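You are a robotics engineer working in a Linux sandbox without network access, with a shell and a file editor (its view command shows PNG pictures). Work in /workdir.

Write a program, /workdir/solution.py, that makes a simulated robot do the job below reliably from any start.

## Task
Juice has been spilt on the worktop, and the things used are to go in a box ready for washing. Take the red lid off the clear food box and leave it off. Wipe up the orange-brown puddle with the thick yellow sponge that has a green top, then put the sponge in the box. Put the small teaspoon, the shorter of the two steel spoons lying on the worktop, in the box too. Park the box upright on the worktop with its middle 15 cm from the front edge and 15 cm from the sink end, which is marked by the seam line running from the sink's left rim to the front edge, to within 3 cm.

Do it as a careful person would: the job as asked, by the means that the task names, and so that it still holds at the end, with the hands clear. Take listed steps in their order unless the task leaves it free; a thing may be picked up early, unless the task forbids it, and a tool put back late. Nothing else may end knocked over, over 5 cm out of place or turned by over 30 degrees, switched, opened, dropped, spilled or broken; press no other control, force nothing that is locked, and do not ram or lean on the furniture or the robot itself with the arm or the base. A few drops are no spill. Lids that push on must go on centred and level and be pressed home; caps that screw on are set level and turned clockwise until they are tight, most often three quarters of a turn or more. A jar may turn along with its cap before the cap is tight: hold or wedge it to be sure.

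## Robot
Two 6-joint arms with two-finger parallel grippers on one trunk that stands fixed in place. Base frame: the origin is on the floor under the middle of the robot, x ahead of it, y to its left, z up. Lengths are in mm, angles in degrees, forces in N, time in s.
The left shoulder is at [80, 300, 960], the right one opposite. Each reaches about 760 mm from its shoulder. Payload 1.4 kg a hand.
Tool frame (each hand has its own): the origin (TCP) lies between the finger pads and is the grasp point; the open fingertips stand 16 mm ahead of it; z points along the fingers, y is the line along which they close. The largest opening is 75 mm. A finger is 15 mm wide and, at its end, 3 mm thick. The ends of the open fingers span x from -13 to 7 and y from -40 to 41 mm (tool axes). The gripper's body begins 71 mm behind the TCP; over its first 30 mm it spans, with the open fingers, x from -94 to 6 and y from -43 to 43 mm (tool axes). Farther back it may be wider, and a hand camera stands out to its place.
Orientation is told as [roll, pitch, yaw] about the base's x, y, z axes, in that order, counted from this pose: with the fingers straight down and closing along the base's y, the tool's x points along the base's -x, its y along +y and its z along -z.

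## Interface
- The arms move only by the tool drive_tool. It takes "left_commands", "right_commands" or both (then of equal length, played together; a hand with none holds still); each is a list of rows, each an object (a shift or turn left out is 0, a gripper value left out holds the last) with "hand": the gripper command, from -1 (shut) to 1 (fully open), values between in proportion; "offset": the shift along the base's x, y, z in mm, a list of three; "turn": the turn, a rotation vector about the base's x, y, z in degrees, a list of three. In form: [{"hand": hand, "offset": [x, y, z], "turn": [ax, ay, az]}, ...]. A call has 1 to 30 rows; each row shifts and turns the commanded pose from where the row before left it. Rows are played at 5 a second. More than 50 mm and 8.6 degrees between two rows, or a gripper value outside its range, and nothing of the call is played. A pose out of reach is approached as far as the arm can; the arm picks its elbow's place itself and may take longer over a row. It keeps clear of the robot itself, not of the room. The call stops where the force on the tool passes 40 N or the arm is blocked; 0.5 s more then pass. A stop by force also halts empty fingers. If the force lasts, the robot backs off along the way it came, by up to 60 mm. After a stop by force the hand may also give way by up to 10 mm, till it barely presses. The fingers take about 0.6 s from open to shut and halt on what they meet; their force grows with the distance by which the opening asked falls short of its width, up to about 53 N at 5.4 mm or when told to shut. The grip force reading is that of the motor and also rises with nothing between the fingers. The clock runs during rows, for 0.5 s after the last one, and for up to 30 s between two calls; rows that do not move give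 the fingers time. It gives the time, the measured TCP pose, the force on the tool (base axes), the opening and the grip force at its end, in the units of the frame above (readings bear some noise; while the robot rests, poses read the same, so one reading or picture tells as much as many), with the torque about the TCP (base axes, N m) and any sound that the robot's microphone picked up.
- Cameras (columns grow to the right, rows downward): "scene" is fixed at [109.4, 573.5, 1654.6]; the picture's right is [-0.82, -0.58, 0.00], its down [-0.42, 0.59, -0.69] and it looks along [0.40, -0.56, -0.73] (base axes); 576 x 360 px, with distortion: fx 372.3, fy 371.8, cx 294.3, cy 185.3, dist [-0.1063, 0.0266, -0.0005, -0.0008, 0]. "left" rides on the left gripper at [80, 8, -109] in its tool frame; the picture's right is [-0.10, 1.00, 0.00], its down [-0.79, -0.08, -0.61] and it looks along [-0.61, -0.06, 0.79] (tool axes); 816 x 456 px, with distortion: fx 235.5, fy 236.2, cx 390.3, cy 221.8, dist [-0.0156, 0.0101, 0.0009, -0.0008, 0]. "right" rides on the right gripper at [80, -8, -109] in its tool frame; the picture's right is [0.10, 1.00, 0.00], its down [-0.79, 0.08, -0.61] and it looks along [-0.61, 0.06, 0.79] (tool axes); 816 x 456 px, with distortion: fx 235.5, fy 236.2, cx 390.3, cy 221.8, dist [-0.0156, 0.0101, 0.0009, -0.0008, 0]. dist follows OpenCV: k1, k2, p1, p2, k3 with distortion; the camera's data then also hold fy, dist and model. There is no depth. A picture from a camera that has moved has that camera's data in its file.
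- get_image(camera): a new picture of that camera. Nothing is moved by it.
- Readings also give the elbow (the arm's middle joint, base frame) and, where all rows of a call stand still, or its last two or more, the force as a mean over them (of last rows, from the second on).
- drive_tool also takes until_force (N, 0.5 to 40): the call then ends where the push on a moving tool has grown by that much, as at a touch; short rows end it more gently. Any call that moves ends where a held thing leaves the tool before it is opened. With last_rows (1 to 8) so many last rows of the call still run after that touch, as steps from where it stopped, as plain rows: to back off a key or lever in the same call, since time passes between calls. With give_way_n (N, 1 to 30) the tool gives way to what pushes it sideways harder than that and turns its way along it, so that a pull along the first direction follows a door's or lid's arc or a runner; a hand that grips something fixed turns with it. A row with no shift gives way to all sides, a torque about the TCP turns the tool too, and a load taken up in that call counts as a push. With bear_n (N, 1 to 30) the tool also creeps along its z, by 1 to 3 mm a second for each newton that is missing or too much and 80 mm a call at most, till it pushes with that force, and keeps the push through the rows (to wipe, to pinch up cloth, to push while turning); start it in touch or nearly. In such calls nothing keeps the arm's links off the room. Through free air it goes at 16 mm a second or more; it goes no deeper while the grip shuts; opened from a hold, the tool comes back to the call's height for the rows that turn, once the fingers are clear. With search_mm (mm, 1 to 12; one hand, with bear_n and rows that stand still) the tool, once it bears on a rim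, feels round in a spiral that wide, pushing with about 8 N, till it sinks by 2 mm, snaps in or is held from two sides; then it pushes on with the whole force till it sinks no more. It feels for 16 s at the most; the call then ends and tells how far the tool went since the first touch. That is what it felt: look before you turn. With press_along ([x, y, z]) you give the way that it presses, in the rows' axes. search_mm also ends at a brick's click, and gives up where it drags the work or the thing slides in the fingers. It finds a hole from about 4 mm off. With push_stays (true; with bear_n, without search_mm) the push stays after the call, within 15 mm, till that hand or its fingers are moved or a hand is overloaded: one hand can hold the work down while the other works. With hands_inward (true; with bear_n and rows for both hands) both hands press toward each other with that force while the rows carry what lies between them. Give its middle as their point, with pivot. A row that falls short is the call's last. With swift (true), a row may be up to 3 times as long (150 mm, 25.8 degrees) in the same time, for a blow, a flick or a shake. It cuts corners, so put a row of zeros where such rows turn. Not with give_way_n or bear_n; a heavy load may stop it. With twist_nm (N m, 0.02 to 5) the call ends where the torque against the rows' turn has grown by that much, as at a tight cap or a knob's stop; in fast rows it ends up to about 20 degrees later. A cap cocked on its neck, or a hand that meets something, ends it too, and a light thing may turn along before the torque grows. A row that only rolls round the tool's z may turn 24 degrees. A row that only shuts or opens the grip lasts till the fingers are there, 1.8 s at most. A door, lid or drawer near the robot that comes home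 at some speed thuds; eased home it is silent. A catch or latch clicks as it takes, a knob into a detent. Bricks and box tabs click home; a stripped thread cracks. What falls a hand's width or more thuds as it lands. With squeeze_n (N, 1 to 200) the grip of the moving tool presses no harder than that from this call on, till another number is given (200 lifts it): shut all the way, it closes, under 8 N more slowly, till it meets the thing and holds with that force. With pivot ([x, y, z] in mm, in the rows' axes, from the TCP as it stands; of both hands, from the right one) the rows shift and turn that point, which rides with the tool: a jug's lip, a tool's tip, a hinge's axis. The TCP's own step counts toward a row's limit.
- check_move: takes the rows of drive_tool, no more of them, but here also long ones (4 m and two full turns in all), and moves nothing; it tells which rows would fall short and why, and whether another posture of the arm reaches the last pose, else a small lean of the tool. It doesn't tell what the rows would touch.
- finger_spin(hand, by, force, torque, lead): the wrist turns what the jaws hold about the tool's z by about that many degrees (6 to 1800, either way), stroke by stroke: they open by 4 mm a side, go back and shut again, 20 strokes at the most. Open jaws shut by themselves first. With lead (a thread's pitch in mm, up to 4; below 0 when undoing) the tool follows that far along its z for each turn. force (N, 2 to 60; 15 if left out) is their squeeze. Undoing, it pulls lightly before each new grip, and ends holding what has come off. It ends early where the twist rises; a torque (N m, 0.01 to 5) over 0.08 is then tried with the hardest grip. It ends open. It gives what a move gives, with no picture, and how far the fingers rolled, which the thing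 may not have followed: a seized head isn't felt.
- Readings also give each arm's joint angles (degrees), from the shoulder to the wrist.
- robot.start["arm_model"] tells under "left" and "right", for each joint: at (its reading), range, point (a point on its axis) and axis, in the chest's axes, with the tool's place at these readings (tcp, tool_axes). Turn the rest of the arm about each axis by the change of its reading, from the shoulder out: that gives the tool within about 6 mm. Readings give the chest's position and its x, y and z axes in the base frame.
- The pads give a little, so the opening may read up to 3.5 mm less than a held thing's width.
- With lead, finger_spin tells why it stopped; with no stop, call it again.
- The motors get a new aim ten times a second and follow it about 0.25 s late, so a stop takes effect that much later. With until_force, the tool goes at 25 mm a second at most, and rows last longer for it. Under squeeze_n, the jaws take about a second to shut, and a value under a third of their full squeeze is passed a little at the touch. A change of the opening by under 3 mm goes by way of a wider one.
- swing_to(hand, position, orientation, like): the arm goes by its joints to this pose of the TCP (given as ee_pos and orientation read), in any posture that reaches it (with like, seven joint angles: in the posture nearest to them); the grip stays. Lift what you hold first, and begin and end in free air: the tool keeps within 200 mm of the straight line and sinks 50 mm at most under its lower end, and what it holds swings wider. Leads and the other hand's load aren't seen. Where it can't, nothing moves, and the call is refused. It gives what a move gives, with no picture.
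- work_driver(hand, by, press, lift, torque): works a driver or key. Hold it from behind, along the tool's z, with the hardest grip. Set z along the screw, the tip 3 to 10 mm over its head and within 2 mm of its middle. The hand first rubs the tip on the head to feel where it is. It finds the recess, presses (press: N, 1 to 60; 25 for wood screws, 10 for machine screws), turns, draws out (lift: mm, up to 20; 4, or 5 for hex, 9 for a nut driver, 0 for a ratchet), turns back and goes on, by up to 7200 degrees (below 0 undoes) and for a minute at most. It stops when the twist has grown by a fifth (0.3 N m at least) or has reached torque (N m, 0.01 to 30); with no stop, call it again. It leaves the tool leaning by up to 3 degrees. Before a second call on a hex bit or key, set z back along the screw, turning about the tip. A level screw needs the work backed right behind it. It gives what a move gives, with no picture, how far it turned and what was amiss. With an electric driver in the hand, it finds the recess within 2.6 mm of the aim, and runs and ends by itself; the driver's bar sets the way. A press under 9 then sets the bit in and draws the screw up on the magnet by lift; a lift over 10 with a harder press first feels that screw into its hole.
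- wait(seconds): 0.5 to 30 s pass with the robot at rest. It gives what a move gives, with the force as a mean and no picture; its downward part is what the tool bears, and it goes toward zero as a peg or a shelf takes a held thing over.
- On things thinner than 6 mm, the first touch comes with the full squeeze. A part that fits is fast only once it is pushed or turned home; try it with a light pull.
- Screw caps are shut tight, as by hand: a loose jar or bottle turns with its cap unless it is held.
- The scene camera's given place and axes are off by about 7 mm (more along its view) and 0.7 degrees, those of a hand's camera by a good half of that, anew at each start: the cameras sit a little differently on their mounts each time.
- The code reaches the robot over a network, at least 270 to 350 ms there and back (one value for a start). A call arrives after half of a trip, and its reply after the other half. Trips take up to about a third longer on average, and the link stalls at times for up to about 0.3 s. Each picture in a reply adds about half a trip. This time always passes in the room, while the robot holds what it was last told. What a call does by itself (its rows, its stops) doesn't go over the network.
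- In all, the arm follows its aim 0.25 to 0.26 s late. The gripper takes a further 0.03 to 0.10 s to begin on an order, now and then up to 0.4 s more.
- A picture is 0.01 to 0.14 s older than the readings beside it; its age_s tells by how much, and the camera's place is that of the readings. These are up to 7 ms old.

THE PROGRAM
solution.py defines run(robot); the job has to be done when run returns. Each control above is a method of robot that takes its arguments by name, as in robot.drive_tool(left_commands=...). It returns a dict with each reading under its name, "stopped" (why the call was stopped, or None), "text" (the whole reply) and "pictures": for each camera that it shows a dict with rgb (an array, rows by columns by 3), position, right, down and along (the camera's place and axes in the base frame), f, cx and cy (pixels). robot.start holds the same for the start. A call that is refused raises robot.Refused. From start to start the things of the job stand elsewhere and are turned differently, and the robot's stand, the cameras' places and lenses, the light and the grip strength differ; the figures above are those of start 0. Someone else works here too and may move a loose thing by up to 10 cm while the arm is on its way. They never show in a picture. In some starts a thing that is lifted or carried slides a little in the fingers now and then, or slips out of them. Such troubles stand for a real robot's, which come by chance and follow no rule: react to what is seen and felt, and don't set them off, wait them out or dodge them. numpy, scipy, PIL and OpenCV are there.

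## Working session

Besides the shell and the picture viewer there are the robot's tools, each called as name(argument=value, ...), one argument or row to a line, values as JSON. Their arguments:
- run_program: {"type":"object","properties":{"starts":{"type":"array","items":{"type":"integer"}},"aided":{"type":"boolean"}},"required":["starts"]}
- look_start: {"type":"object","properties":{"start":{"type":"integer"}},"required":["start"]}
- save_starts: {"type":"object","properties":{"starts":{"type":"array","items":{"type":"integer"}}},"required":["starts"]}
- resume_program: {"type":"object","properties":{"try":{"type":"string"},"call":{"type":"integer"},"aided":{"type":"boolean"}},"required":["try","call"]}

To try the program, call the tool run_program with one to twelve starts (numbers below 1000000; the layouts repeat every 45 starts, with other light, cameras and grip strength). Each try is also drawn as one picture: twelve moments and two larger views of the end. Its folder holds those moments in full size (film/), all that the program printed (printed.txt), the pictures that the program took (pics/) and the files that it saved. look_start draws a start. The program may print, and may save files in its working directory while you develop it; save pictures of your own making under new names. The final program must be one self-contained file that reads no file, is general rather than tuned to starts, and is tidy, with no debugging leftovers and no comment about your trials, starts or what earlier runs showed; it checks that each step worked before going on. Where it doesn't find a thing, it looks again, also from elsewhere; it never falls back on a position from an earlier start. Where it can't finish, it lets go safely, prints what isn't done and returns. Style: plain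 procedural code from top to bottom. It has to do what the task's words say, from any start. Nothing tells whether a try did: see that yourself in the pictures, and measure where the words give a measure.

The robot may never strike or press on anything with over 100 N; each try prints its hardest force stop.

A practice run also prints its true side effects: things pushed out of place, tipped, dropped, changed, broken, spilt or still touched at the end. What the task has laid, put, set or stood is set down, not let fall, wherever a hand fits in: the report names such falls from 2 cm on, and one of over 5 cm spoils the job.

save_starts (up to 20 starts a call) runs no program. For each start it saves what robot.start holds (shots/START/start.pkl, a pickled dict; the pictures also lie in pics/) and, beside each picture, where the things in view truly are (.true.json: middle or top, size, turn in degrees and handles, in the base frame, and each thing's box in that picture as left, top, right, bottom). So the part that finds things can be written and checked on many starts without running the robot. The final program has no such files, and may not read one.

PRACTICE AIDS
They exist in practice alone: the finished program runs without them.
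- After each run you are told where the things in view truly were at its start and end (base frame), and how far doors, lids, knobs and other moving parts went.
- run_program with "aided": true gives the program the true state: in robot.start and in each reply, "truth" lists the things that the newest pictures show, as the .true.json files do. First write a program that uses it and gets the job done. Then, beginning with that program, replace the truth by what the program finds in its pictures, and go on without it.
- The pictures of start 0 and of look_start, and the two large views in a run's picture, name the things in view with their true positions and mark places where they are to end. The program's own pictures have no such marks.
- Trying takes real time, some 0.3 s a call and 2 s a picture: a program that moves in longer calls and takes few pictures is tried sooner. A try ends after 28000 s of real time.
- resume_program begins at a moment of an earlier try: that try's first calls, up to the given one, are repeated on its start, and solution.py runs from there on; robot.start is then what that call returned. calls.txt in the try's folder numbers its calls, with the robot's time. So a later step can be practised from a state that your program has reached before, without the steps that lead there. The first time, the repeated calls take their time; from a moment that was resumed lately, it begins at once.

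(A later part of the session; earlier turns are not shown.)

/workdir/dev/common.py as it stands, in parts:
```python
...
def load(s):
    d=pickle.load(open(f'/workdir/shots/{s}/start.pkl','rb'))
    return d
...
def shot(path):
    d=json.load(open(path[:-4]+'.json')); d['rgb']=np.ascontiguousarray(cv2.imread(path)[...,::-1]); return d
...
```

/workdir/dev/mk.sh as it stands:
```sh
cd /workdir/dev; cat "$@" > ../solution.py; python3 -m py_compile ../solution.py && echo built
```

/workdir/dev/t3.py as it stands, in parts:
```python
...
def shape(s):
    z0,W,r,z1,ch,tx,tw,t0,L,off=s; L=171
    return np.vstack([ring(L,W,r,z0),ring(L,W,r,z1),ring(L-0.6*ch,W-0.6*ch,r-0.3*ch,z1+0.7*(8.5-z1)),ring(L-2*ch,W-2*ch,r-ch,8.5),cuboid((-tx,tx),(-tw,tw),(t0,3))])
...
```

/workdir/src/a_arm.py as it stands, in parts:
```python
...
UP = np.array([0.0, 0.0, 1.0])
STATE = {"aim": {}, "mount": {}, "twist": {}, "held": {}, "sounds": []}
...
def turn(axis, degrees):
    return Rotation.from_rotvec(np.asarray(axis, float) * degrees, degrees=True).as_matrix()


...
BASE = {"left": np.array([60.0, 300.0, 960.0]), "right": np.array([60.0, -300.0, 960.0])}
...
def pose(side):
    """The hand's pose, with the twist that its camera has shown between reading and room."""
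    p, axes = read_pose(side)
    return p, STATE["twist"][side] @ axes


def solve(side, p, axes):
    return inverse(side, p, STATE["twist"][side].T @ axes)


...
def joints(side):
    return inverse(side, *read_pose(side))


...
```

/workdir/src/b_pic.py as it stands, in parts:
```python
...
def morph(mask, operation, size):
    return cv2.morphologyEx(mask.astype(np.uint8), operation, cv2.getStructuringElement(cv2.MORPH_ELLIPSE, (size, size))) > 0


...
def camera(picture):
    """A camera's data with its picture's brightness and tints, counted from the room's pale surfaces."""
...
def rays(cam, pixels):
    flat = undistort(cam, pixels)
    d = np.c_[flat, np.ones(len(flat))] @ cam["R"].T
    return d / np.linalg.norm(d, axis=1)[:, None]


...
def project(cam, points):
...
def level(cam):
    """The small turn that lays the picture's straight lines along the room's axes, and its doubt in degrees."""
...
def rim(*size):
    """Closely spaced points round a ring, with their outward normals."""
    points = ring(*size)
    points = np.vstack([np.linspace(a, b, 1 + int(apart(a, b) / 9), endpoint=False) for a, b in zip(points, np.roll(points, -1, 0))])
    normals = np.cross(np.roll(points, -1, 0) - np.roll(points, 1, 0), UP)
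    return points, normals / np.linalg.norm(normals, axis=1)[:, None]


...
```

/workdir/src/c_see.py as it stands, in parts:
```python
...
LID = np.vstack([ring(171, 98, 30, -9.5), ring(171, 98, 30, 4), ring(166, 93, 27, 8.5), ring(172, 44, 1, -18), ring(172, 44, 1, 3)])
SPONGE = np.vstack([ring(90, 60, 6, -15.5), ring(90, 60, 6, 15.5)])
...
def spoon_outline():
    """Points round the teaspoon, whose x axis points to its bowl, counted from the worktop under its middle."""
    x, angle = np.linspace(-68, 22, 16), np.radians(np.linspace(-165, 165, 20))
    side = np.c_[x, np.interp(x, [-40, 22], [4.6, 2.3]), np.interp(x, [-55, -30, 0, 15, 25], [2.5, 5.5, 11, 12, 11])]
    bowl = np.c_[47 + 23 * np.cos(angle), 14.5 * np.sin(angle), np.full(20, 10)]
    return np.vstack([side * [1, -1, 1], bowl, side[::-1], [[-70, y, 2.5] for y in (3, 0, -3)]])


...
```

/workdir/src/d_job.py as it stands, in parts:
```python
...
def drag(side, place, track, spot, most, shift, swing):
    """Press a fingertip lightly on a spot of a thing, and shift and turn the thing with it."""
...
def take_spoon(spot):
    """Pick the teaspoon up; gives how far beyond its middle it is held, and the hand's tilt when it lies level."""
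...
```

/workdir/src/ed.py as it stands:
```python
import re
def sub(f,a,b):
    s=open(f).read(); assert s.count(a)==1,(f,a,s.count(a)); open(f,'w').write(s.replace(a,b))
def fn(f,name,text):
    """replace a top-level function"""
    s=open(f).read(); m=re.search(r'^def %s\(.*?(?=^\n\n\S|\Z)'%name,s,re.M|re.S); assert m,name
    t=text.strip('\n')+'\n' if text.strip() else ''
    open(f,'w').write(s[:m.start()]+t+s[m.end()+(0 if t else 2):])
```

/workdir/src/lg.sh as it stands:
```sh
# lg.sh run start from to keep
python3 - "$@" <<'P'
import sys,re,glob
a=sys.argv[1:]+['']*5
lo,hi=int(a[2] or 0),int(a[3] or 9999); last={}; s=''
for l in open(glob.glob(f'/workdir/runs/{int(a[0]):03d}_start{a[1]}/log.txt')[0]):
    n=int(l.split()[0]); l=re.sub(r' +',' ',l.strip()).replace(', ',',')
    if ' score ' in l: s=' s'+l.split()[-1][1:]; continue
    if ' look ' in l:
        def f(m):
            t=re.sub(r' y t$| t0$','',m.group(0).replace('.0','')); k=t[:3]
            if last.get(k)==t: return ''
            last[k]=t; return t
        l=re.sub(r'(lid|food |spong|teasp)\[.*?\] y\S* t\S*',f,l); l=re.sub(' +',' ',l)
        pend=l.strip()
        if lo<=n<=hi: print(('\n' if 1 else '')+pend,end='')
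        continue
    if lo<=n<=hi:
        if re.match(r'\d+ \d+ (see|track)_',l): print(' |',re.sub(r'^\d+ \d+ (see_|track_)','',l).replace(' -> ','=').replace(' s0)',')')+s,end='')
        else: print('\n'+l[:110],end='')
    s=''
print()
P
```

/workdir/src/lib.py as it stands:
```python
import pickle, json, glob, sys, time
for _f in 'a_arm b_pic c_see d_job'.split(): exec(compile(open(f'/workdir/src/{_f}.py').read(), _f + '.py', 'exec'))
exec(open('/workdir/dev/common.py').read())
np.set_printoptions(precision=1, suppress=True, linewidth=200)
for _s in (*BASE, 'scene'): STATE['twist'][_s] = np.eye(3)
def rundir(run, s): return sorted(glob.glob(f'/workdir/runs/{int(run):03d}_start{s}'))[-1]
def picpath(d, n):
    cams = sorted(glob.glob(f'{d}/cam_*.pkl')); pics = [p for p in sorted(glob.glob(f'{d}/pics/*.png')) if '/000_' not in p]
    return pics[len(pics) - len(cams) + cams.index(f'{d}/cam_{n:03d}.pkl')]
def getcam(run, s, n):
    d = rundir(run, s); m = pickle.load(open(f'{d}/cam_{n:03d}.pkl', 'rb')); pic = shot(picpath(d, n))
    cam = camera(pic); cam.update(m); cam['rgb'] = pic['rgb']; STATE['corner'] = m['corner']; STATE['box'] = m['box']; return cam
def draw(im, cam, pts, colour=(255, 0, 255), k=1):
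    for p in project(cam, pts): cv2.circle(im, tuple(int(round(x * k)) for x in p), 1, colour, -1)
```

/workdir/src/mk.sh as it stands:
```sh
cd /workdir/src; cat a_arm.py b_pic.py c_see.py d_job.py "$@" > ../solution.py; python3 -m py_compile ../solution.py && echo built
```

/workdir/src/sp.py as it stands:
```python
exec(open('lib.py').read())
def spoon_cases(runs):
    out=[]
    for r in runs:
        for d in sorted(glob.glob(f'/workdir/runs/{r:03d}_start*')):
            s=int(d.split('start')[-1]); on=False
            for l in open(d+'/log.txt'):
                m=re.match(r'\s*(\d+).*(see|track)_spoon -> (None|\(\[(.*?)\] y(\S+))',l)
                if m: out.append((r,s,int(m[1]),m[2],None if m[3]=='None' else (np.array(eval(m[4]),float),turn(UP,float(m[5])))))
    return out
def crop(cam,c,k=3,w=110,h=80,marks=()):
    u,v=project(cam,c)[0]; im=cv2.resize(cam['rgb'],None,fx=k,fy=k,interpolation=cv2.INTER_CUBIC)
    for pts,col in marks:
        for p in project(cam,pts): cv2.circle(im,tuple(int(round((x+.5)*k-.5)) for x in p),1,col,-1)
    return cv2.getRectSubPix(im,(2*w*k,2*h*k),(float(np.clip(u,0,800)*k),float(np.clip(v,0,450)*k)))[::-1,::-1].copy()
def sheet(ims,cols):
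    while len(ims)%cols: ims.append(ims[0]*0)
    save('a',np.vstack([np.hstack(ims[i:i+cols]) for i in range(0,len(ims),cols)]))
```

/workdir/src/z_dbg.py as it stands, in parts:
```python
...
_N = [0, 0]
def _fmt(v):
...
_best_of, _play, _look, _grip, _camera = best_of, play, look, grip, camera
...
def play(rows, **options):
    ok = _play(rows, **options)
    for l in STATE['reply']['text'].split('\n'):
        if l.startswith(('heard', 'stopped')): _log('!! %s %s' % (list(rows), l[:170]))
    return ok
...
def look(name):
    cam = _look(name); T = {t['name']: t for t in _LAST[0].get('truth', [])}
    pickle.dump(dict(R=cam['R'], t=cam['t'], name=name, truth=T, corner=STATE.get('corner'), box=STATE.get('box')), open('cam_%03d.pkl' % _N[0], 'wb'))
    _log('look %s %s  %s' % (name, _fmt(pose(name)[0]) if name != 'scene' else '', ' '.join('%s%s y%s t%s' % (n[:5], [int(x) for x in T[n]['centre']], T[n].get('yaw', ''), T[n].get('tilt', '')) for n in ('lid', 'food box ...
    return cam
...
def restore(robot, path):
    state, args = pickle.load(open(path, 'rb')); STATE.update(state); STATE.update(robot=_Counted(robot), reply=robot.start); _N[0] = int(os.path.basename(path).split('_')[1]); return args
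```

```bash
cd /workdir/src; sh lg.sh 55 21 150 275
```

```text
155 250 look right [509,-154,1031] spong[508,-157,1006] | juice=[]
155 250 wipe_puddle -> ([0,0,10] y180 s42)
155 250 > load_sponge(([0,0,10] y180 s42))
158 253 look right [445,17,1012] spong[452,11,986] | box=None s.14
162 261 look left [381,64,1052] spong[400,-371,1066] | box=([447,15,924] y15) s.38
166 269 look right [445,14,1010] spong[451,10,983] | box=None s.13
170 276 look left [381,63,1052] spong[399,-370,1063] | box=([446,15,924] y16) s.39
174 285 look right [444,14,1010] spong[450,10,984] | box=None s.14
178 292 look left [380,63,1051] spong[400,-369,1066] | box=([446,17,926] y15) s.39
181 299 look right [445,16,1014] spong[452,12,989] | box=([446,9,940] y15) s.24
184 302 look right [446,8,1008] spong[453,4,981] | box=([446,7,940] y15) s.28
186 306 grip right 43.0 -> 43.7 f4.7 at [447,7,964]
188 310 grip right 53.5 -> 53.8 f3.1 at [448,8,977]
190 312 grip right 64.0 -> 64.0 f0.1 at [448,10,983]
193 316 look right [407,-15,1052] spong[457,4,920] | box=([446,6,940] y15) s.59
194 316 look right [407,-15,1052] | load=[5907,0]
195 320 > load_spoon()
195 320 > take_spoon([633,170,900])
196 322 grip left 75 -> 74.9 f0.0 at [392,409,1094]
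198 324 look left [478,205,1077] | box=([431,31,935] y15) s.17 | spoon=([644,176,890] y126) s.52 | spoon=([644,176,890] y126)
198 324 spoon_hold -> ([-5,0,18] y35 s43)
201 327 look left [616,181,978] | spoon=([628,181,883] y125) s.35
204 331 look left [624,180,922] teasp[643,104,907] y123 | spoon=None s.18
205 333 grip left 75 -> 74.9 f0.1 at [624,181,923]
208 336 look left [491,208,1089] | box=([469,-3,937] y16) s.20 | spoon=([679,90,898] y121) s.46 | spoon=([679,90,898] y121)
208 336 spoon_hold -> None
208 336 > drag(left,([679,90,898] y121 s0),track_spoon,[13,-9,2],60,[-103,35,0],0)
211 341 look left [627,122,970] | spoon=([645,98,902] y124) s.43
214 344 look left [633,116,931] | spoon=([649,101,891] y121) s.47
218 354 grip left 75 -> 74.9 f0.1 at [538,155,928]
221 359 look left [470,162,1068] teasp[652,109,907] y115 t13 | box=([447,12,925] y16) s.32 | spoon=([647,114,895] y114) s.53 | spoon=([647,114,895] y114)
221 359 spoon_hold -> None
221 359 > drag(left,([647,114,895] y114 s0),track_spoon,[11,-12,2],60,[-67,21,0],0)
224 364 look left [606,142,982] | spoon=([659,113,891] y117) s.49
227 368 look left [657,131,928] | spoon=([653,106,895] y112) s.51
231 377 grip left 75 -> 74.9 f0.0 at [592,142,942]
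234 382 look left [472,168,1067] teasp[583,121,907] y112 t13 | box=([447,11,925] y17) s.31 | spoon=([586,123,889] y111) s.60 | spoon=([586,123,889] y111)
234 382 spoon_hold -> ([-5,0,18] y0 s43)
237 386 look left [578,149,989] | spoon=([573,164,898] y110) s.45
240 390 look left [577,165,964] | spoon=([600,127,890] y118) s.23
241 392 grip left 75 -> 74.9 f0.0 at [572,166,942]
243 397 !! ['left'] stopped in row 8 (left hand): the arm was blocked; the commanded pose is now the measured 
244 397 look left [480,159,1068] | box=None s.13 | spoon=None s0.37
246 399 look left [461,241,1115] | box=([425,17,933] y29) s.25 | spoon=([546,130,894] y109) s.43 | spoon=([546,130,894] y109)
246 399 spoon_hold -> ([-5,0,18] y0 s33)
249 403 look left [539,151,985] | spoon=([576,137,893] y113) s.47
252 406 look left [545,144,922] | spoon=([584,125,898] y121) s.30
256 416 grip left 0 -> 2.3 f22.2 at [571,124,917]
257 418 take_spoon -> [5.00,33.63]
260 421 look left [382,52,1058] teasp[361,57,1010] y132 t86 | box=None s.18
262 424 look left [381,120,1101] teasp[389,102,1103] y110 t91 | box=([448,16,927] y14) s.35
264 429 look left [462,20,1024] teasp[466,14,1031] y-175 t92 | box=([458,14,922] y15) s.25
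267 432 look left [471,18,991] teasp[475,12,998] y-173 t91 | box=([456,14,922] y14) s.24
269 438 grip left 16 -> 16.1 f0.0 at [436,8,955]
272 442 look left [407,46,1047] food [440,0,930] y17 spong[449,3,920] teasp[439,2,943] y178 t42 | box=([438,15,925] y18) s.49
273 442 look left [407,46,1047] | load=[4336,431]
273 442 > park_box()
```

```bash
cd /workdir/src; cat > t22.py <<'P'
exec(open('sp.py').read())
# t22.py run start:call,... : overlay logged estimates
def logged(r,s,n):
    out=[]
    for l in open(rundir(r,s)+'/log.txt'):
        m=re.match(r'\s*(\d+).*(?:see|track)_(\w+) -> \(\[(.*?)\] y(\S+)',l)
        if m and int(m[1])==n: out.append((m[2],np.array(eval(m[3]),float),turn(UP,float(m[4]))))
    return out
ims=[]; sc=float(sys.argv[3])
for item in sys.argv[1].split(','):
    r,s,n=map(int,item.split(':')); cam=getcam(r,s,n); im=cam['rgb'].copy()
    for k,c,a in logged(r,s,n):
        pts={'box':np.vstack([rim(162,90,30,27)[0],rim(138,70,18,-28)[0]]),'sponge':SPONGE,'spoon':spoon_outline()[::2]}.get(k,LID)
        draw(im,cam,pts@a.T+c)
    im=cv2.resize(im[::-1,::-1],None,fx=sc,fy=sc,interpolation=cv2.INTER_AREA).copy(); cv2.putText(im,item,(3,14),0,.5,(255,0,0),1); ims.append(im)
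sheet(ims,int(sys.argv[2]))
P
python3 t22.py 55:26:139,55:26:151,55:26:159,55:26:183,55:26:186,55:26:207,55:21:158,55:21:181,55:25:143 3 0.6
```

```text
(no output)
```

View /workdir/v/a.png

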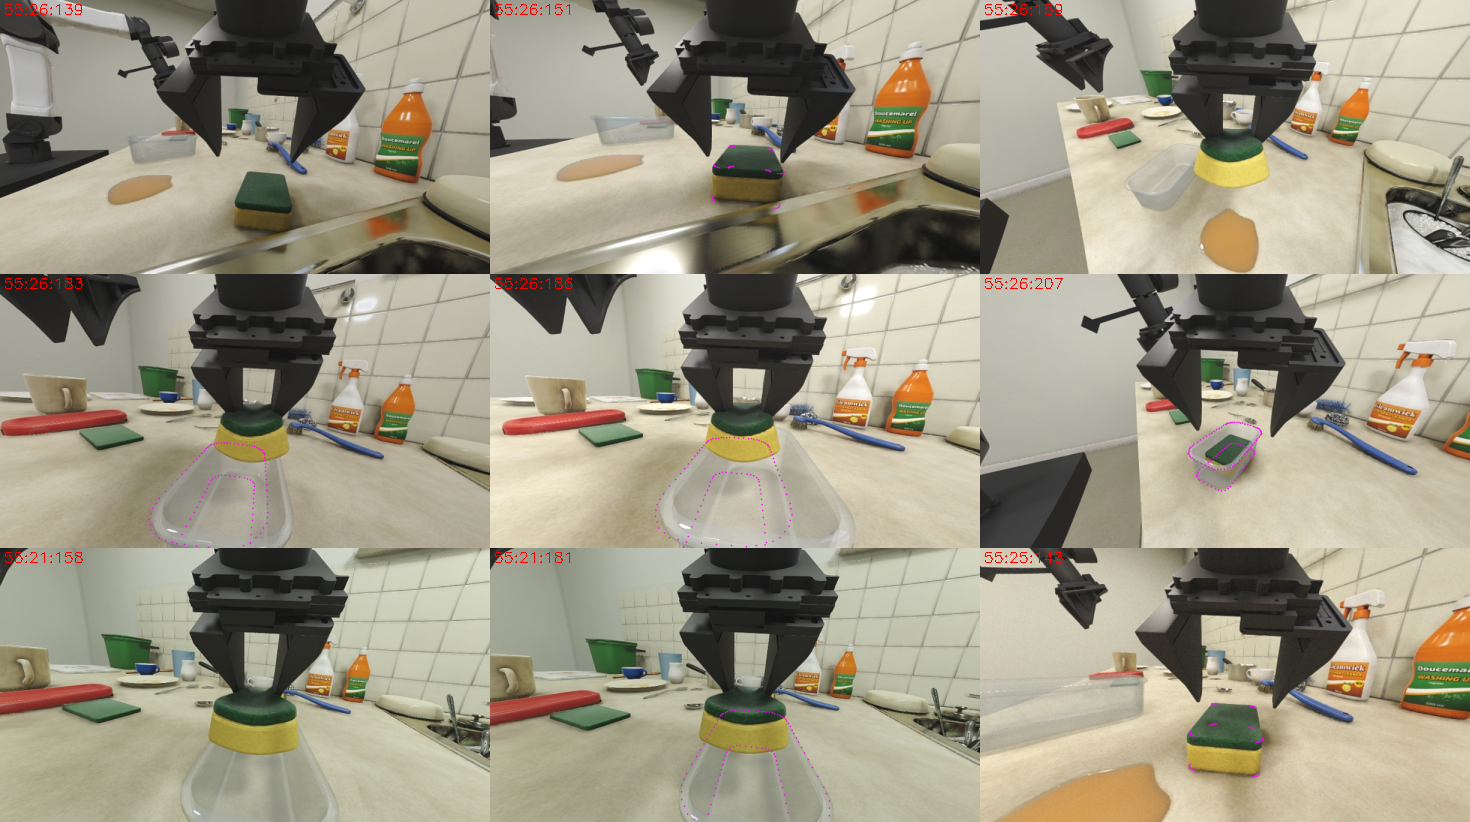

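```bash
cd /workdir/src; cat > t23.py <<'P'
exec(open('sp.py').read())
rows=[]
for r in (51,52,55):
  for d in sorted(glob.glob(f'/workdir/runs/{r:03d}_start*')):
    s=int(d.split('start')[-1]); L=open(d+'/log.txt').read().split('\n'); sc=0
    cams = sorted(glob.glob(f'{d}/cam_*.pkl')); pics = [p for p in sorted(glob.glob(f'{d}/pics/*.png')) if '/000_' not in p]; pics=pics[len(pics)-len(cams):]
    for l in L:
        if ' score ' in l: sc=float(l.split()[-1]); continue
        m=re.match(r'\s*(\d+).*look (left|right) (\[.*?\])',l)
        if m: tcp=np.array(eval(m[3]),float); continue
        m=re.match(r'\s*(\d+).*(?:see|track)_(lid|box|sponge) -> \(\[(.*?)\] y(\S+) s(\d+)',l)
        if not m or int(m[5])>5 or sc<{'box':.36,'lid':.9,'sponge':.85}[m[2]]: continue
        f=f'{d}/cam_{int(m[1]):03d}.pkl'; c=pickle.load(open(f,'rb'))
        T=c['truth'].get({'box':'food box'}.get(m[2],m[2]))
        if not T or c['name']=='scene' or T.get('tilt',0)>3: continue
        J=json.load(open(pics[cams.index(f)][:-4]+'.json')); u,_,v=np.linalg.svd(np.array([J['right'],J['down'],J['along']],float).T); R0=u@v
        w=Rotation.from_matrix(c['R']@R0.T).as_rotvec()
        rows.append(dict(r=r,s=s,n=int(m[1]),k=m[2],side=c['name'],e=np.array(T['centre'])-np.array(eval(m[3]),float),w=w,R=c['R'],t=c['t'],tcp=tcp,p=np.array(eval(m[3]),float)))
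pickle.dump(rows,open('/tmp/off.pkl','wb')); print(len(rows))
P
python3 t23.py; cat > t24.py <<'P'
exec(open('sp.py').read())
rows=[x for x in pickle.load(open('/tmp/off.pkl','rb')) if np.linalg.norm(x['e'])<45]
CAM={'left':np.array([[-.1,1,0],[-.79,-.08,-.61],[-.61,-.06,.79]]).T,'right':np.array([[.1,1,0],[-.79,.08,-.61],[-.61,.06,.79]]).T}
for side in BASE:
    X=[];Y=[]
    for x in rows:
        if x['side']!=side: continue
        A=x['R']@CAM[side].T; w=x['w']; wt=A.T@w
        X.append(np.c_[np.array([np.cross(w,A[:,i]) for i in range(3)]).T, np.cross(w,x['tcp']-BASE[side]), np.eye(3)]); Y.append(x['e'])
    X=np.array(X);Y=np.array(Y); print(side,len(Y),'mean',Y.mean(0),'sd',Y.std(0),'twist deg',np.degrees(np.std([x['w'] for x in rows if x['side']==side],0)))
    for cols in ([0,1,2,4,5,6],[0,1,2,3,4,5,6],[2,4,5,6]):
        c=np.linalg.lstsq(X[:,:,cols].reshape(-1,len(cols)),Y.ravel(),rcond=None)[0]; print('  ',cols,c.round(2).tolist(),'res',(Y-X[:,:,cols]@c).std(0))
P
python3 t24.py
```

```text
993
left 604 mean [-0.9  0.3 -2.7] sd [6.6 5.3 6.6] twist deg [1.9 2.5 1.5]
   [0, 1, 2, 4, 5, 6] [-41.19, -25.41, 73.69, -1.16, -0.33, -2.37] res [7.2 5.  4.6]
   [0, 1, 2, 3, 4, 5, 6] [113.42, -20.56, 10.37, 0.39, -1.47, -0.1, -2.31] res [6.6 5.4 4.1]
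   [2, 4, 5, 6] [77.39, -1.17, -0.33, -2.75] res [7.3 4.9 5.2]
right 389 mean [ 2.3 -1.4 -7.4] sd [3.2 4.6 6.5] twist deg [1.8 1.8 1.8]
   [0, 1, 2, 4, 5, 6] [-7.85, 18.01, 76.53, 2.69, -0.97, -6.88] res [4.3 4.3 5.1]
   [0, 1, 2, 3, 4, 5, 6] [50.97, -0.79, 39.64, 0.17, 2.66, -1.13, -6.84] res [4.1 4.6 4.6]
   [2, 4, 5, 6] [79.08, 2.76, -0.88, -7.01] res [4.3 4.2 5.3]
```

```bash
cd /workdir/src; python3 t22.py 55:21:201,55:21:208,55:21:234,55:21:237,55:21:240,55:21:244,55:21:249,55:21:252,55:21:272 3 0.6
cat > t25.py <<'P'
exec(open('sp.py').read())
r,s=int(sys.argv[1]),int(sys.argv[2]); d=rundir(r,s)
for f in sorted(glob.glob(d+'/cam_*.pkl')):
    n=int(f[-7:-4])
    if int(sys.argv[3])<=n<=int(sys.argv[4]):
        cam=camera(shot(picpath(d,n))); tw,doubt=level(cam); print(n,Rotation.from_matrix(tw).as_rotvec(degrees=True),'%.2f'%doubt,end=' | ')
P
python3 t25.py 55 21 195 273
```

```text
198 [ 2.  -6.1 -2.6] 0.23 | 201 [ 1.9 -9.  -2.3] 0.14 | 204 [ 2.2 -5.5 -2.4] 0.21 | 208 [ 2.  -6.8 -2.4] 0.24 | 211 [ 2.9 -5.9 -1.6] 0.32 | 214 [ 2.6 -5.5 -0.9] 0.30 | 221 [ 1.4 -5.8 -2.7] 0.09 | 224 [ 2.8 -5.3 -1. ] 0.20 | 227 [ 2.8 -4.8 -1.1] 0.30 | 234 [ 1.7 -5.8 -2.8] 0.09 | 237 [  1.1 -10.6  -2.5] 0.18 | 240 [ 1.  -3.  -2.2] 0.28 | 244 [ 5.7  4.3 -3.1] 0.20 | 246 [ 2.9 -0.  -2.6] 0.09 | 249 [  0.9 -10.   -3.2] 0.21 | 252 [-2.3 -7.8 -1.2] 0.25 | 260 [ 3.8 -0.2 -3.4] 0.10 | 262 [ 0.2 -7.5 -2.8] 0.15 | 264 [ 0.8 -4.5 -3.1] 0.17 | 267 [ 1.2 -4.4 -3.2] 0.14 | 272 [-0.3 -4.9 -3.2] 0.10 | 273 [-0.3 -5.1 -3.2] 0.10 | 
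```

View /workdir/v/a.png

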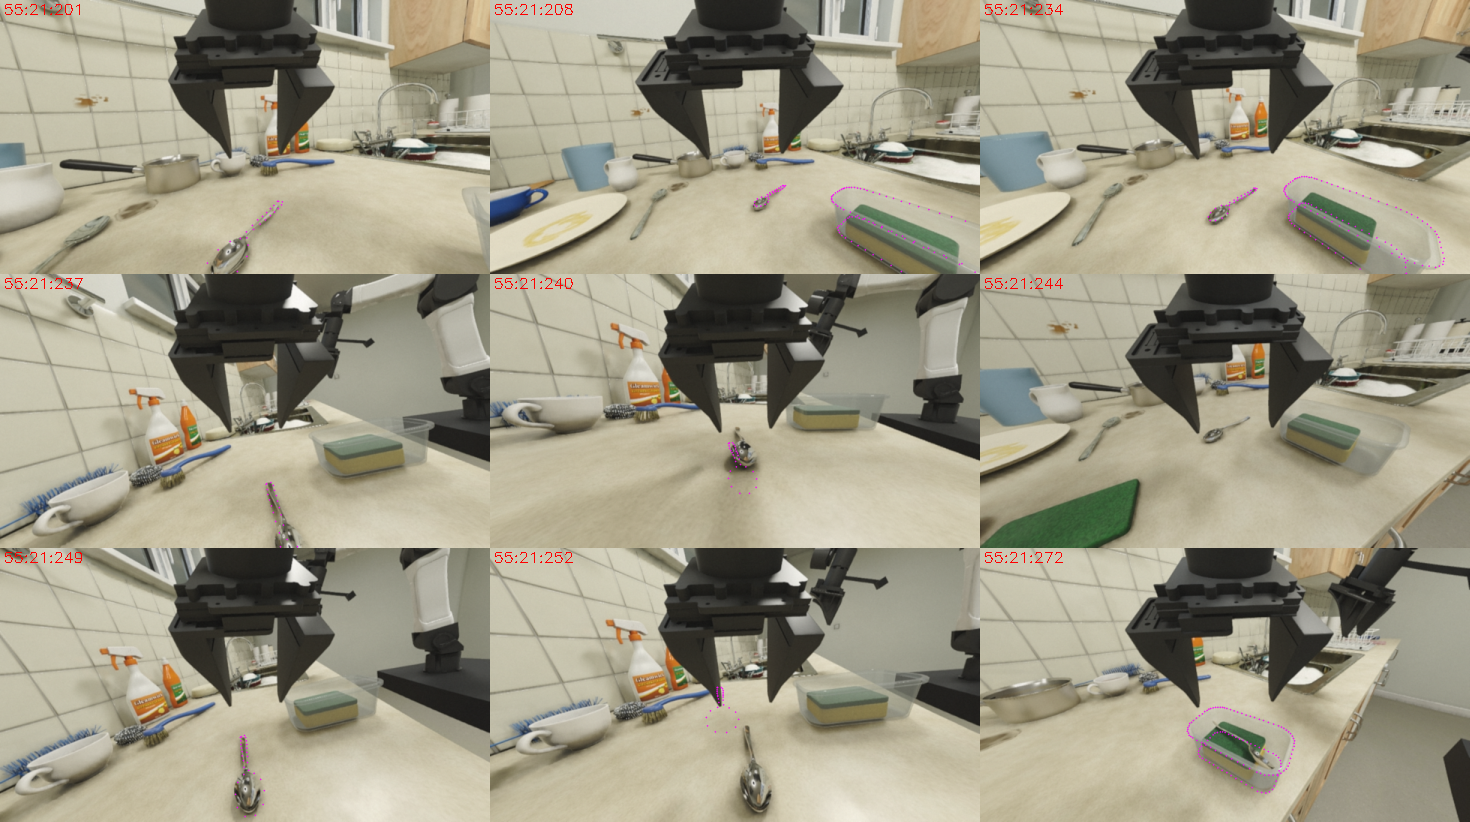

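```bash
cd /workdir/src; cat > t26.py <<'P'
exec(open('sp.py').read())
from multiprocessing import Pool
def lines_of(cam):
    grey = cv2.createCLAHE(2.5, (8, 5)).apply(np.clip(cv2.GaussianBlur(cam["grey"], (0, 0), 0.5), 0, 255).astype(np.uint8))
    lines = cv2.createLineSegmentDetector().detect(grey)[0]
    lines = np.zeros((0, 4)) if lines is None else lines.reshape(-1, 4)
    length = np.linalg.norm(lines[:, :2] - lines[:, 2:], axis=1)
    middle = np.clip(((lines[:, :2] + lines[:, 2:]) / 2).astype(int), 0, np.array(grey.shape[::-1]) - 1)
    keep = (length > 16) & ~morph(cam["hidden"], cv2.MORPH_DILATE, 5)[middle[:, 1], middle[:, 0]]
    return rays(cam, lines[keep, :2]), rays(cam, lines[keep, 2:]), length[keep]
def job(d):
    out=[]; cv2.setNumThreads(1)
    cams = sorted(glob.glob(f'{d}/cam_*.pkl')); pics = [p for p in sorted(glob.glob(f'{d}/pics/*.png')) if '/000_' not in p]; pics=pics[len(pics)-len(cams):]
    for f,p in zip(cams,pics):
        cam=camera(shot(p)); tw,doubt=level(cam)
        out.append(dict(d=d.split('/')[-1],n=int(f[-7:-4]),side=p.split('_')[-1][:-4],R=cam['R'],t=cam['t'],lines=lines_of(cam),old=Rotation.from_matrix(tw).as_rotvec(degrees=True),doubt=doubt))
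    return out
ds=sorted(glob.glob('/workdir/runs/051_*')+glob.glob('/workdir/runs/052_*')+glob.glob('/workdir/runs/055_*'))
with Pool(2) as P: R=P.map(job,ds,1)
pickle.dump(R,open('/tmp/lines.pkl','wb')); print(sum(map(len,R)))
P
time OMP_NUM_THREADS=1 python3 t26.py
```

```text
2076
real	2m13.806s
user	4m11.849s
sys	0m4.091s
```

```bash
cd /workdir/src; cat > t27.py <<'P'
exec(open('sp.py').read())
D=pickle.load(open('/tmp/lines.pkl','rb'))
G=np.stack(np.meshgrid(*[np.arange(-6,6.1,1.0)]*3),-1).reshape(-1,3); G=G[np.linalg.norm(G,axis=1)<7.1]
GM=Rotation.from_rotvec(G,degrees=True).as_matrix()
def level2(a,b,length,last,SIG=0.02,PRI=8,POW=1,WIDE=(0.02, 0.015, 0.01, 0.005, 0.003, 0, 0)):
    if len(length)<5: return last,np.inf,0
    normals, middles = (v / np.linalg.norm(v, axis=1)[:, None] for v in (np.cross(a, b), a + b))
    noise, index = np.hypot(0.004, 0.35 / length), np.arange(len(length))
    lever = np.sqrt(1.02 - (middles @ last.T) ** 2)
    err=np.abs(np.einsum('gij,lj->gli',GM@last,normals)/lever).min(2)
    votes=np.exp(-(err/SIG)**2)@length**POW
    sc=votes/votes.max()-(np.linalg.norm(G,axis=1)/PRI/2)**2
    twist=GM[sc.argmax()]@last
    for wide in WIDE:
        n = normals @ twist.T
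        lever = np.sqrt(1.02 - (middles @ twist.T) ** 2)
        axis = np.abs(n / lever).argmin(1)
        error = (n / lever)[index, axis]
        slope = np.cross(n, np.eye(3)[axis]) / lever[index, axis][:, None]
        weight = 1 / ((1 + (error / np.hypot(wide, 2 * noise)) ** 2) * np.hypot(noise, wide / 3)) ** 2
        stiffness = slope.T @ (weight[:, None] * slope) + np.eye(3) / 0.05 ** 2
        pull = slope.T @ (weight * error) + Rotation.from_matrix(twist@last.T).as_rotvec() / 0.05 ** 2
        twist = Rotation.from_rotvec(-np.linalg.solve(stiffness, pull)).as_matrix() @ twist
    return twist, np.degrees(np.linalg.eigvalsh(stiffness).min() ** -0.5), np.exp(-(error/0.012)**2)@length
def evaluate(key,lim=0.3):
    J=[];bad=[];skipped=0
    for run in D:
        for side in BASE:
            S=[x for x in run if x['side']==side]; ok=[x for x in S if x[key+'d']<lim]; skipped+=len(S)-len(ok)
            for x in ok:
                near=[y[key] for y in ok if y is not x and Rotation.from_matrix(x['R']@y['R'].T).magnitude()<np.radians(45)]
                if len(near)>=3:
                    e=np.linalg.norm(x[key]-np.median(near,0)); J.append(e)
                    if e>3: bad.append((x['d'],x['n'],round(e,1)))
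    print(key,len(J),'skipped',skipped,'pct',np.percentile(J,[50,90,97,99]).round(2).tolist(),'bad',len(bad)); return bad
def runall(key,**k):
    for run in D:
        last={s:np.eye(3) for s in (*BASE,'scene')}
        for x in run:
            x['oldd']=x['doubt']; tw,x[key+'d'],x['sup']=level2(*x['lines'],last[x['side']],**k); x[key]=Rotation.from_matrix(tw).as_rotvec(degrees=True)
            if x[key+'d']<0.3: last[x['side']]=tw
if __name__=='__main__':
    t0=time.time(); runall('new'); print(time.time()-t0)
    print(evaluate('old')); print(evaluate('new'))
P
OMP_NUM_THREADS=1 python3 t27.py | sed "s/np.float64//g; s/_start/:/g; s/[()']//g"
```

```text
76.59242677688599
old 1880 skipped 27 pct [0.75, 2.01, 3.21, 4.57] bad 67
[051:1, 140, 3.7, 051:2, 103, 3.0, 051:3, 6, 3.3, 051:41, 8, 4.0, 051:41, 132, 4.3, 051:5, 12, 3.2, 051:5, 212, 3.1, 051:6, 104, 3.2, 051:8, 161, 6.6, 052:3, 6, 3.3, 052:55, 125, 3.5, 052:55, 128, 3.3, 052:55, 67, 3.6, 052:56, 223, 3.6, 052:56, 233, 4.6, 052:56, 238, 3.7, 052:56, 249, 7.0, 052:56, 70, 3.4, 052:56, 72, 3.0, 052:56, 190, 3.7, 052:56, 191, 3.8, 052:56, 268, 3.3, 052:58, 222, 3.5, 052:58, 202, 3.7, 052:58, 203, 3.8, 052:59, 115, 3.6, 052:60, 10, 4.5, 052:60, 12, 6.4, 052:60, 14, 5.4, 052:60, 113, 6.2, 052:60, 120, 4.0, 052:60, 281, 3.1, 052:60, 295, 4.2, 052:60, 301, 7.0, 052:60, 306, 3.5, 052:60, 309, 3.9, 052:60, 318, 3.7, 052:61, 10, 3.7, 055:18, 110, 3.1, 055:21, 108, 3.8, 055:21, 201, 3.7, 055:21, 237, 5.1, 055:21, 244, 10.9, 055:21, 246, 6.2, 055:21, 249, 4.4, 055:21, 252, 3.9, 055:21, 260, 6.4, 055:25, 68, 3.1, 055:26, 2, 3.3, 055:26, 67, 3.8, 055:26, 139, 5.0, 055:26, 143, 9.8, 055:26, 151, 4.8, 055:26, 159, 6.8, 055:26, 186, 3.7, 055:26, 239, 4.9, 055:27, 8, 3.2, 055:27, 200, 3.1, 055:30, 10, 4.0, 055:30, 12, 6.9, 055:30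, 107, 4.6, 055:30, 111, 3.0, 055:30, 114, 4.8, 055:30, 179, 3.3, 055:30, 182, 3.4, 055:30, 194, 4.6, 055:30, 196, 4.6]
new 1869 skipped 37 pct [0.75, 1.9, 2.83, 4.29] bad 43
[051:1, 140, 3.7, 051:41, 8, 4.0, 051:41, 132, 4.2, 051:5, 12, 3.2, 051:5, 215, 3.2, 051:8, 161, 6.8, 052:56, 223, 3.7, 052:56, 233, 4.6, 052:56, 238, 3.5, 052:56, 249, 4.5, 052:58, 222, 3.5, 052:59, 115, 3.6, 052:60, 10, 5.7, 052:60, 12, 6.5, 052:60, 14, 6.5, 052:60, 281, 3.2, 052:60, 295, 4.4, 052:60, 190, 3.1, 052:61, 10, 3.7, 055:18, 110, 3.1, 055:21, 108, 3.9, 055:21, 201, 3.4, 055:21, 237, 5.1, 055:21, 240, 4.3, 055:21, 244, 5.3, 055:21, 249, 4.4, 055:21, 252, 13.0, 055:21, 260, 11.4, 055:21, 262, 4.8, 055:25, 143, 3.2, 055:26, 2, 3.2, 055:26, 139, 3.5, 055:26, 143, 5.1, 055:26, 159, 7.6, 055:26, 239, 4.4, 055:27, 8, 3.1, 055:27, 184, 3.1, 055:27, 200, 3.2, 055:30, 10, 4.3, 055:30, 12, 7.1, 055:30, 179, 3.4, 055:30, 194, 4.3, 055:30, 196, 4.2]
```

```bash
cd /workdir/src; cat > t28.py <<'P'
exec(open('t27.py').read().split("if __name__")[0])
ims=[]
for item in sys.argv[1].split(','):
    r,s,n=map(int,item.split(':')); run=[x for x in D if x[0]['d']==f'{r:03d}_start{s}'][0]; x=[y for y in run if y['n']==n][0]
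    med=np.median([y['old'] for y in run if y['side']==x['side'] and Rotation.from_matrix(x['R']@y['R'].T).magnitude()<np.radians(45)],0)
    pic=shot(picpath(rundir(r,s),n)); cam=camera(pic); im=pic['rgb'].copy(); a,b,L=x['lines']; tw=turn(med,1)
    nn=np.cross(a,b); nn/=np.linalg.norm(nn,axis=1)[:,None]; mid=(a+b)/np.linalg.norm(a+b,axis=1)[:,None]
    e=np.abs(nn@tw.T/np.sqrt(1.02-(mid@tw.T)**2))
    for p,q,k,ee in zip(project(cam,cam['t']+a*500),project(cam,cam['t']+b*500),e.argmin(1),e.min(1)):
        cv2.line(im,tuple(p.astype(int)),tuple(q.astype(int)),[(255,0,0),(0,200,0),(0,0,255)][k] if ee<0.03 else (255,0,255),2 if ee<0.03 else 1)
    im=cv2.resize(im[::-1,::-1],None,fx=.7,fy=.7,interpolation=cv2.INTER_AREA).copy(); cv2.putText(im,item+' %s %s'%(med,x['old']),(3,14),0,.5,(255,255,255),2); ims.append(im)
sheet(ims,2)
P
python3 t28.py 55:21:237,55:21:252,55:21:260,55:26:159,55:30:12,52:60:14
```

```text
(no output)
```

View /workdir/v/a.png

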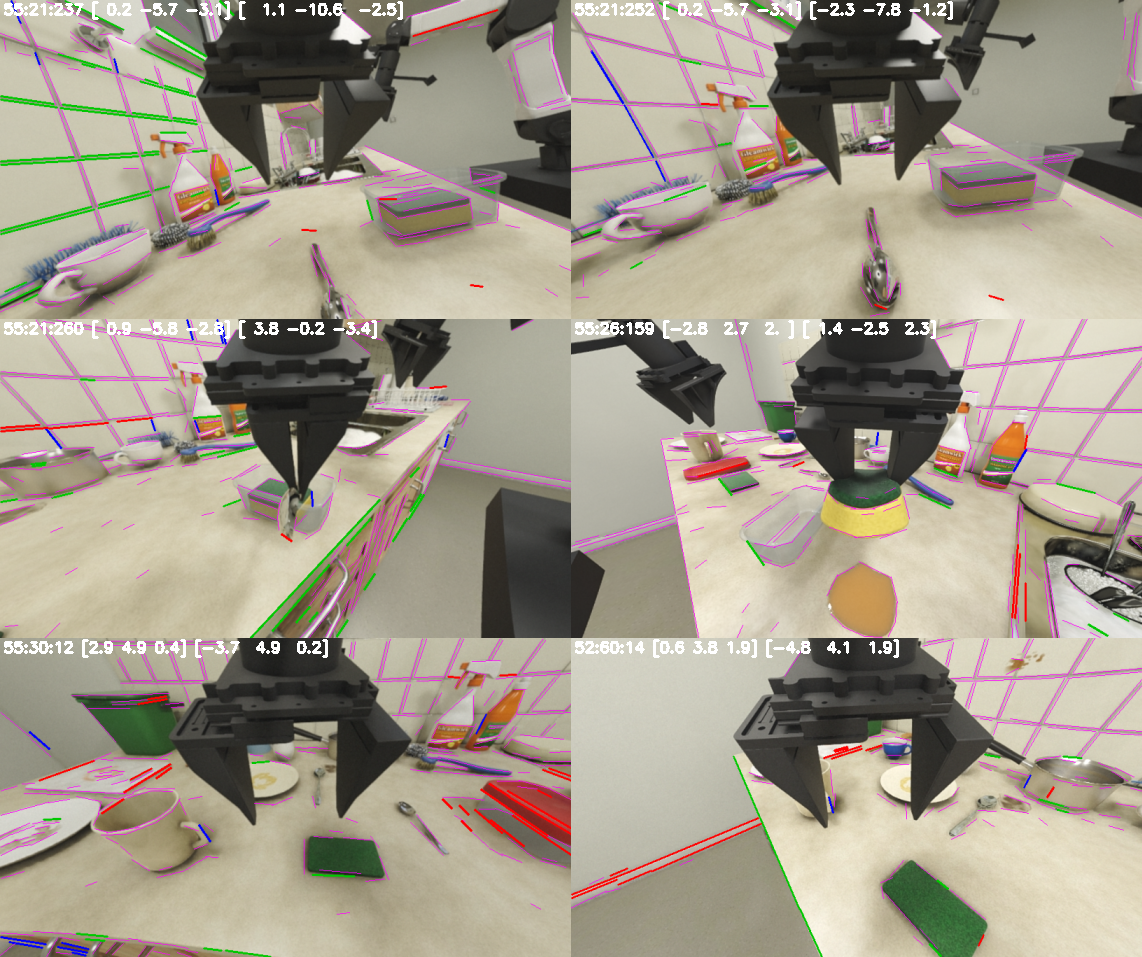

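```bash
cd /workdir/src; cat > t24.py <<'P'
exec(open('sp.py').read())
rows=[x for x in pickle.load(open('/tmp/off.pkl','rb')) if np.linalg.norm(x['e'])<55]
CAM={'left':np.array([[-.1,1,0],[-.79,-.08,-.61],[-.61,-.06,.79]]).T,'right':np.array([[.1,1,0],[-.79,.08,-.61],[-.61,.06,.79]]).T}
for side in BASE:
    X=[];Y=[];W=[]
    S=[x for x in rows if x['side']==side]
    def feat(x):
        A=x['R']@CAM[side].T; return np.array([np.cross(x['w'],A[:,i]) for i in range(3)]).T
    for a,b in zip(S,S[1:]):
        if (a['r'],a['s'],a['k'])==(b['r'],b['s'],b['k']) and 0<b['n']-a['n']<6:
            X.append(feat(b)-feat(a)); Y.append(b['e']-a['e']); W.append(np.degrees(np.linalg.norm(b['w']-a['w'])))
    X=np.array(X);Y=np.array(Y);W=np.array(W)
    for lo in (0,1.5,3):
        k=W>lo; c=np.linalg.lstsq(X[k].reshape(-1,3),Y[k].ravel(),rcond=None)[0]; print(side,lo,k.sum(),'rms',np.sqrt((Y[k]**2).mean(0)),c,'res',np.sqrt(((Y[k]-X[k]@c)**2).mean(0)),'wrist',np.sqrt(((Y[k]-X[k]@[44,0,166])**2).mean(0)))
P
python3 t24.py
```

```text
left 0 316 rms [3.4 3.8 2.5] [81.9 -9.  94.4] res [2.9 3.1 2. ] wrist [3.1 3.  2.5]
left 1.5 72 rms [5.4 5.8 4.3] [92.3 -8.5 84. ] res [3.9 3.9 3. ] wrist [4.7 3.7 4.1]
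left 3 22 rms [5.4 7.7 3.7] [104.1   4.1 108.5] res [4.2 3.6 3.4] wrist [5.3 4.  4.4]
right 0 191 rms [2.8 3.1 3.4] [73.8  5.1 -6.6] res [2.6 3.  2.8] wrist [3.8 3.  3.1]
right 1.5 34 rms [3.8 3.4 5.8] [ 68.5  26.9 -33.4] res [3.8 2.8 4.7] wrist [6.8 3.8 5.2]
right 3 4 rms [7.8 2.3 3.1] [ -21.1  -16.6 -144.8] res [2.7 1.9 3.3] wrist [15.1  3.1  4.8]
```

```bash
cd /workdir/runs/055_start21; ls | grep -v 'cam_\|st_' | head; sed -n '235,256p' calls.txt | cut -c1-260
```

```text
calls.txt
film
film.png
log.txt
pics
printed.txt
solution.py
235 384.9 s drive_tool
236 386.1 s drive_tool
237 386.5 s get_image
238 388.4 s drive_tool
239 389.8 s drive_tool
240 390.1 s get_image
241 392.0 s drive_tool
242 393.4 s drive_tool
243 396.6 s drive_tool
244 396.9 s get_image
245 398.9 s drive_tool
246 399.2 s get_image
247 401.6 s drive_tool
248 402.9 s drive_tool
249 403.2 s get_image
250 405.1 s drive_tool
251 406.4 s drive_tool
252 406.7 s get_image
253 408.5 s drive_tool
254 409.8 s drive_tool
255 411.6 s drive_tool
256 416.1 s drive_tool
```

```bash
cd /workdir/src; python3 - <<'P'
from ed import *
sub('z_dbg.py',"    ok = _play(rows, **options)\n","""    aim = {s: STATE['aim'][s].copy() for s in rows}; ok = _play(rows, **options)
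    with open('joints.txt', 'a') as f:
        for s in rows: f.write('%d %s rows %d aim %s q %s read %s p %s F %s\\n' % (_N[0], s, len(rows[s]), aim[s], joints(s), np.array(STATE['reply'][s + '_joint angles']), _fmt(pose(s)[0]), _fmt(np.array(STATE['reply'][s + '_force']))))
""")
P
ls ../runs/055_start21/st_2*; cat > /tmp/exp.py <<'P'

def run(robot):
    a = restore(robot, '/workdir/runs/055_start21/st_221_drag.pkl')
    drag(a[0], a[1], track_spoon, *a[2:])
    take_spoon(np.array([580., 135, 895]))
    look("left")
P
git diff --stat 2>/dev/null | tail -1; sh mk.sh z_dbg.py /tmp/exp.py
```

```text
../runs/055_start21/st_208_drag.pkl
../runs/055_start21/st_221_drag.pkl
../runs/055_start21/st_273_park_box.pkl
../runs/055_start21/st_276_slide_box.pkl
../runs/055_start21/st_292_let_go.pkl
built
```

resume_program(
  try="055_start21",
  call=221,
  aided=true,
)

```text
start 21: the program ran to its end; ended at 432 s after 48 calls; force stops 0; side effects: teaspoon is still touched; picture: runs/056_start21/film.png
truly, at the start (base frame, mm): food box middle [570.0, 0.0, 930.0], turned 0.0 degrees; sponge middle [613.0, -165.0, 916.0]; teaspoon middle [645.0, 173.0, 907.0], turned 126.0 degrees; worktop top [710.0, 470.0, 900.0], turned -90.0 degrees; scouring pad middle [480.0, 350.0, 905.0]; top kitchen drawer middle [572.0, 35.0, 777.0], slid to 0.0 (shut 0.0, open 475.0); lid middle [570.0, 0.0, 959.0], turned 0.0 degrees; second kitchen drawer middle [572.0, 35.0, 634.0], slid to 0.0 (shut 0.0, open 475.0); mug middle [460.0, 634.0, 954.0], turned -90.0 degrees
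truly, at the end (base frame, mm): food box middle [448.0, 2.0, 930.0], turned 16.0 degrees; sponge middle [457.0, 4.0, 920.0]; teaspoon middle [583.0, 130.0, 939.0], turned 116.0 degrees; scouring pad middle [480.0, 350.0, 905.0]; dish brush middle [825.0, -50.0, 920.0], turned 82.0 degrees; plain spoon middle [706.0, 392.0, 905.0], turned -2.0 degrees; teacup middle [900.0, 150.0, 931.0], turned 110.0 degrees; steel scourer middle [948.0, 30.0, 917.0], turned -90.0 degrees; lid middle [460.0, 483.0, 913.0], turned -3.0 degrees; milk pan middle [935.0, 370.0, 949.0], turned 85.0 degrees; side plate middle [710.0, 550.0, 910.0], turned -60.0 degrees
truly, parts that move: top kitchen drawer slides from 0 (shut) to 475 (open) mm: 0 at the start, 0 to 0 on the way, 0 at the end; second kitchen drawer slides from 0 (shut) to 475 (open) mm: 0 at the start, 0 to 0 on the way, 0 at the end; spray bottle trigger turns from 0 (shut) to 20 (open) degrees: -0 at the start, -0 to -0 on the way, -0 at the end; third kitchen drawer slides from 0 (shut) to 475 (open) mm: 0 at the start, 0 to 0 on the way, 0 at the end
```

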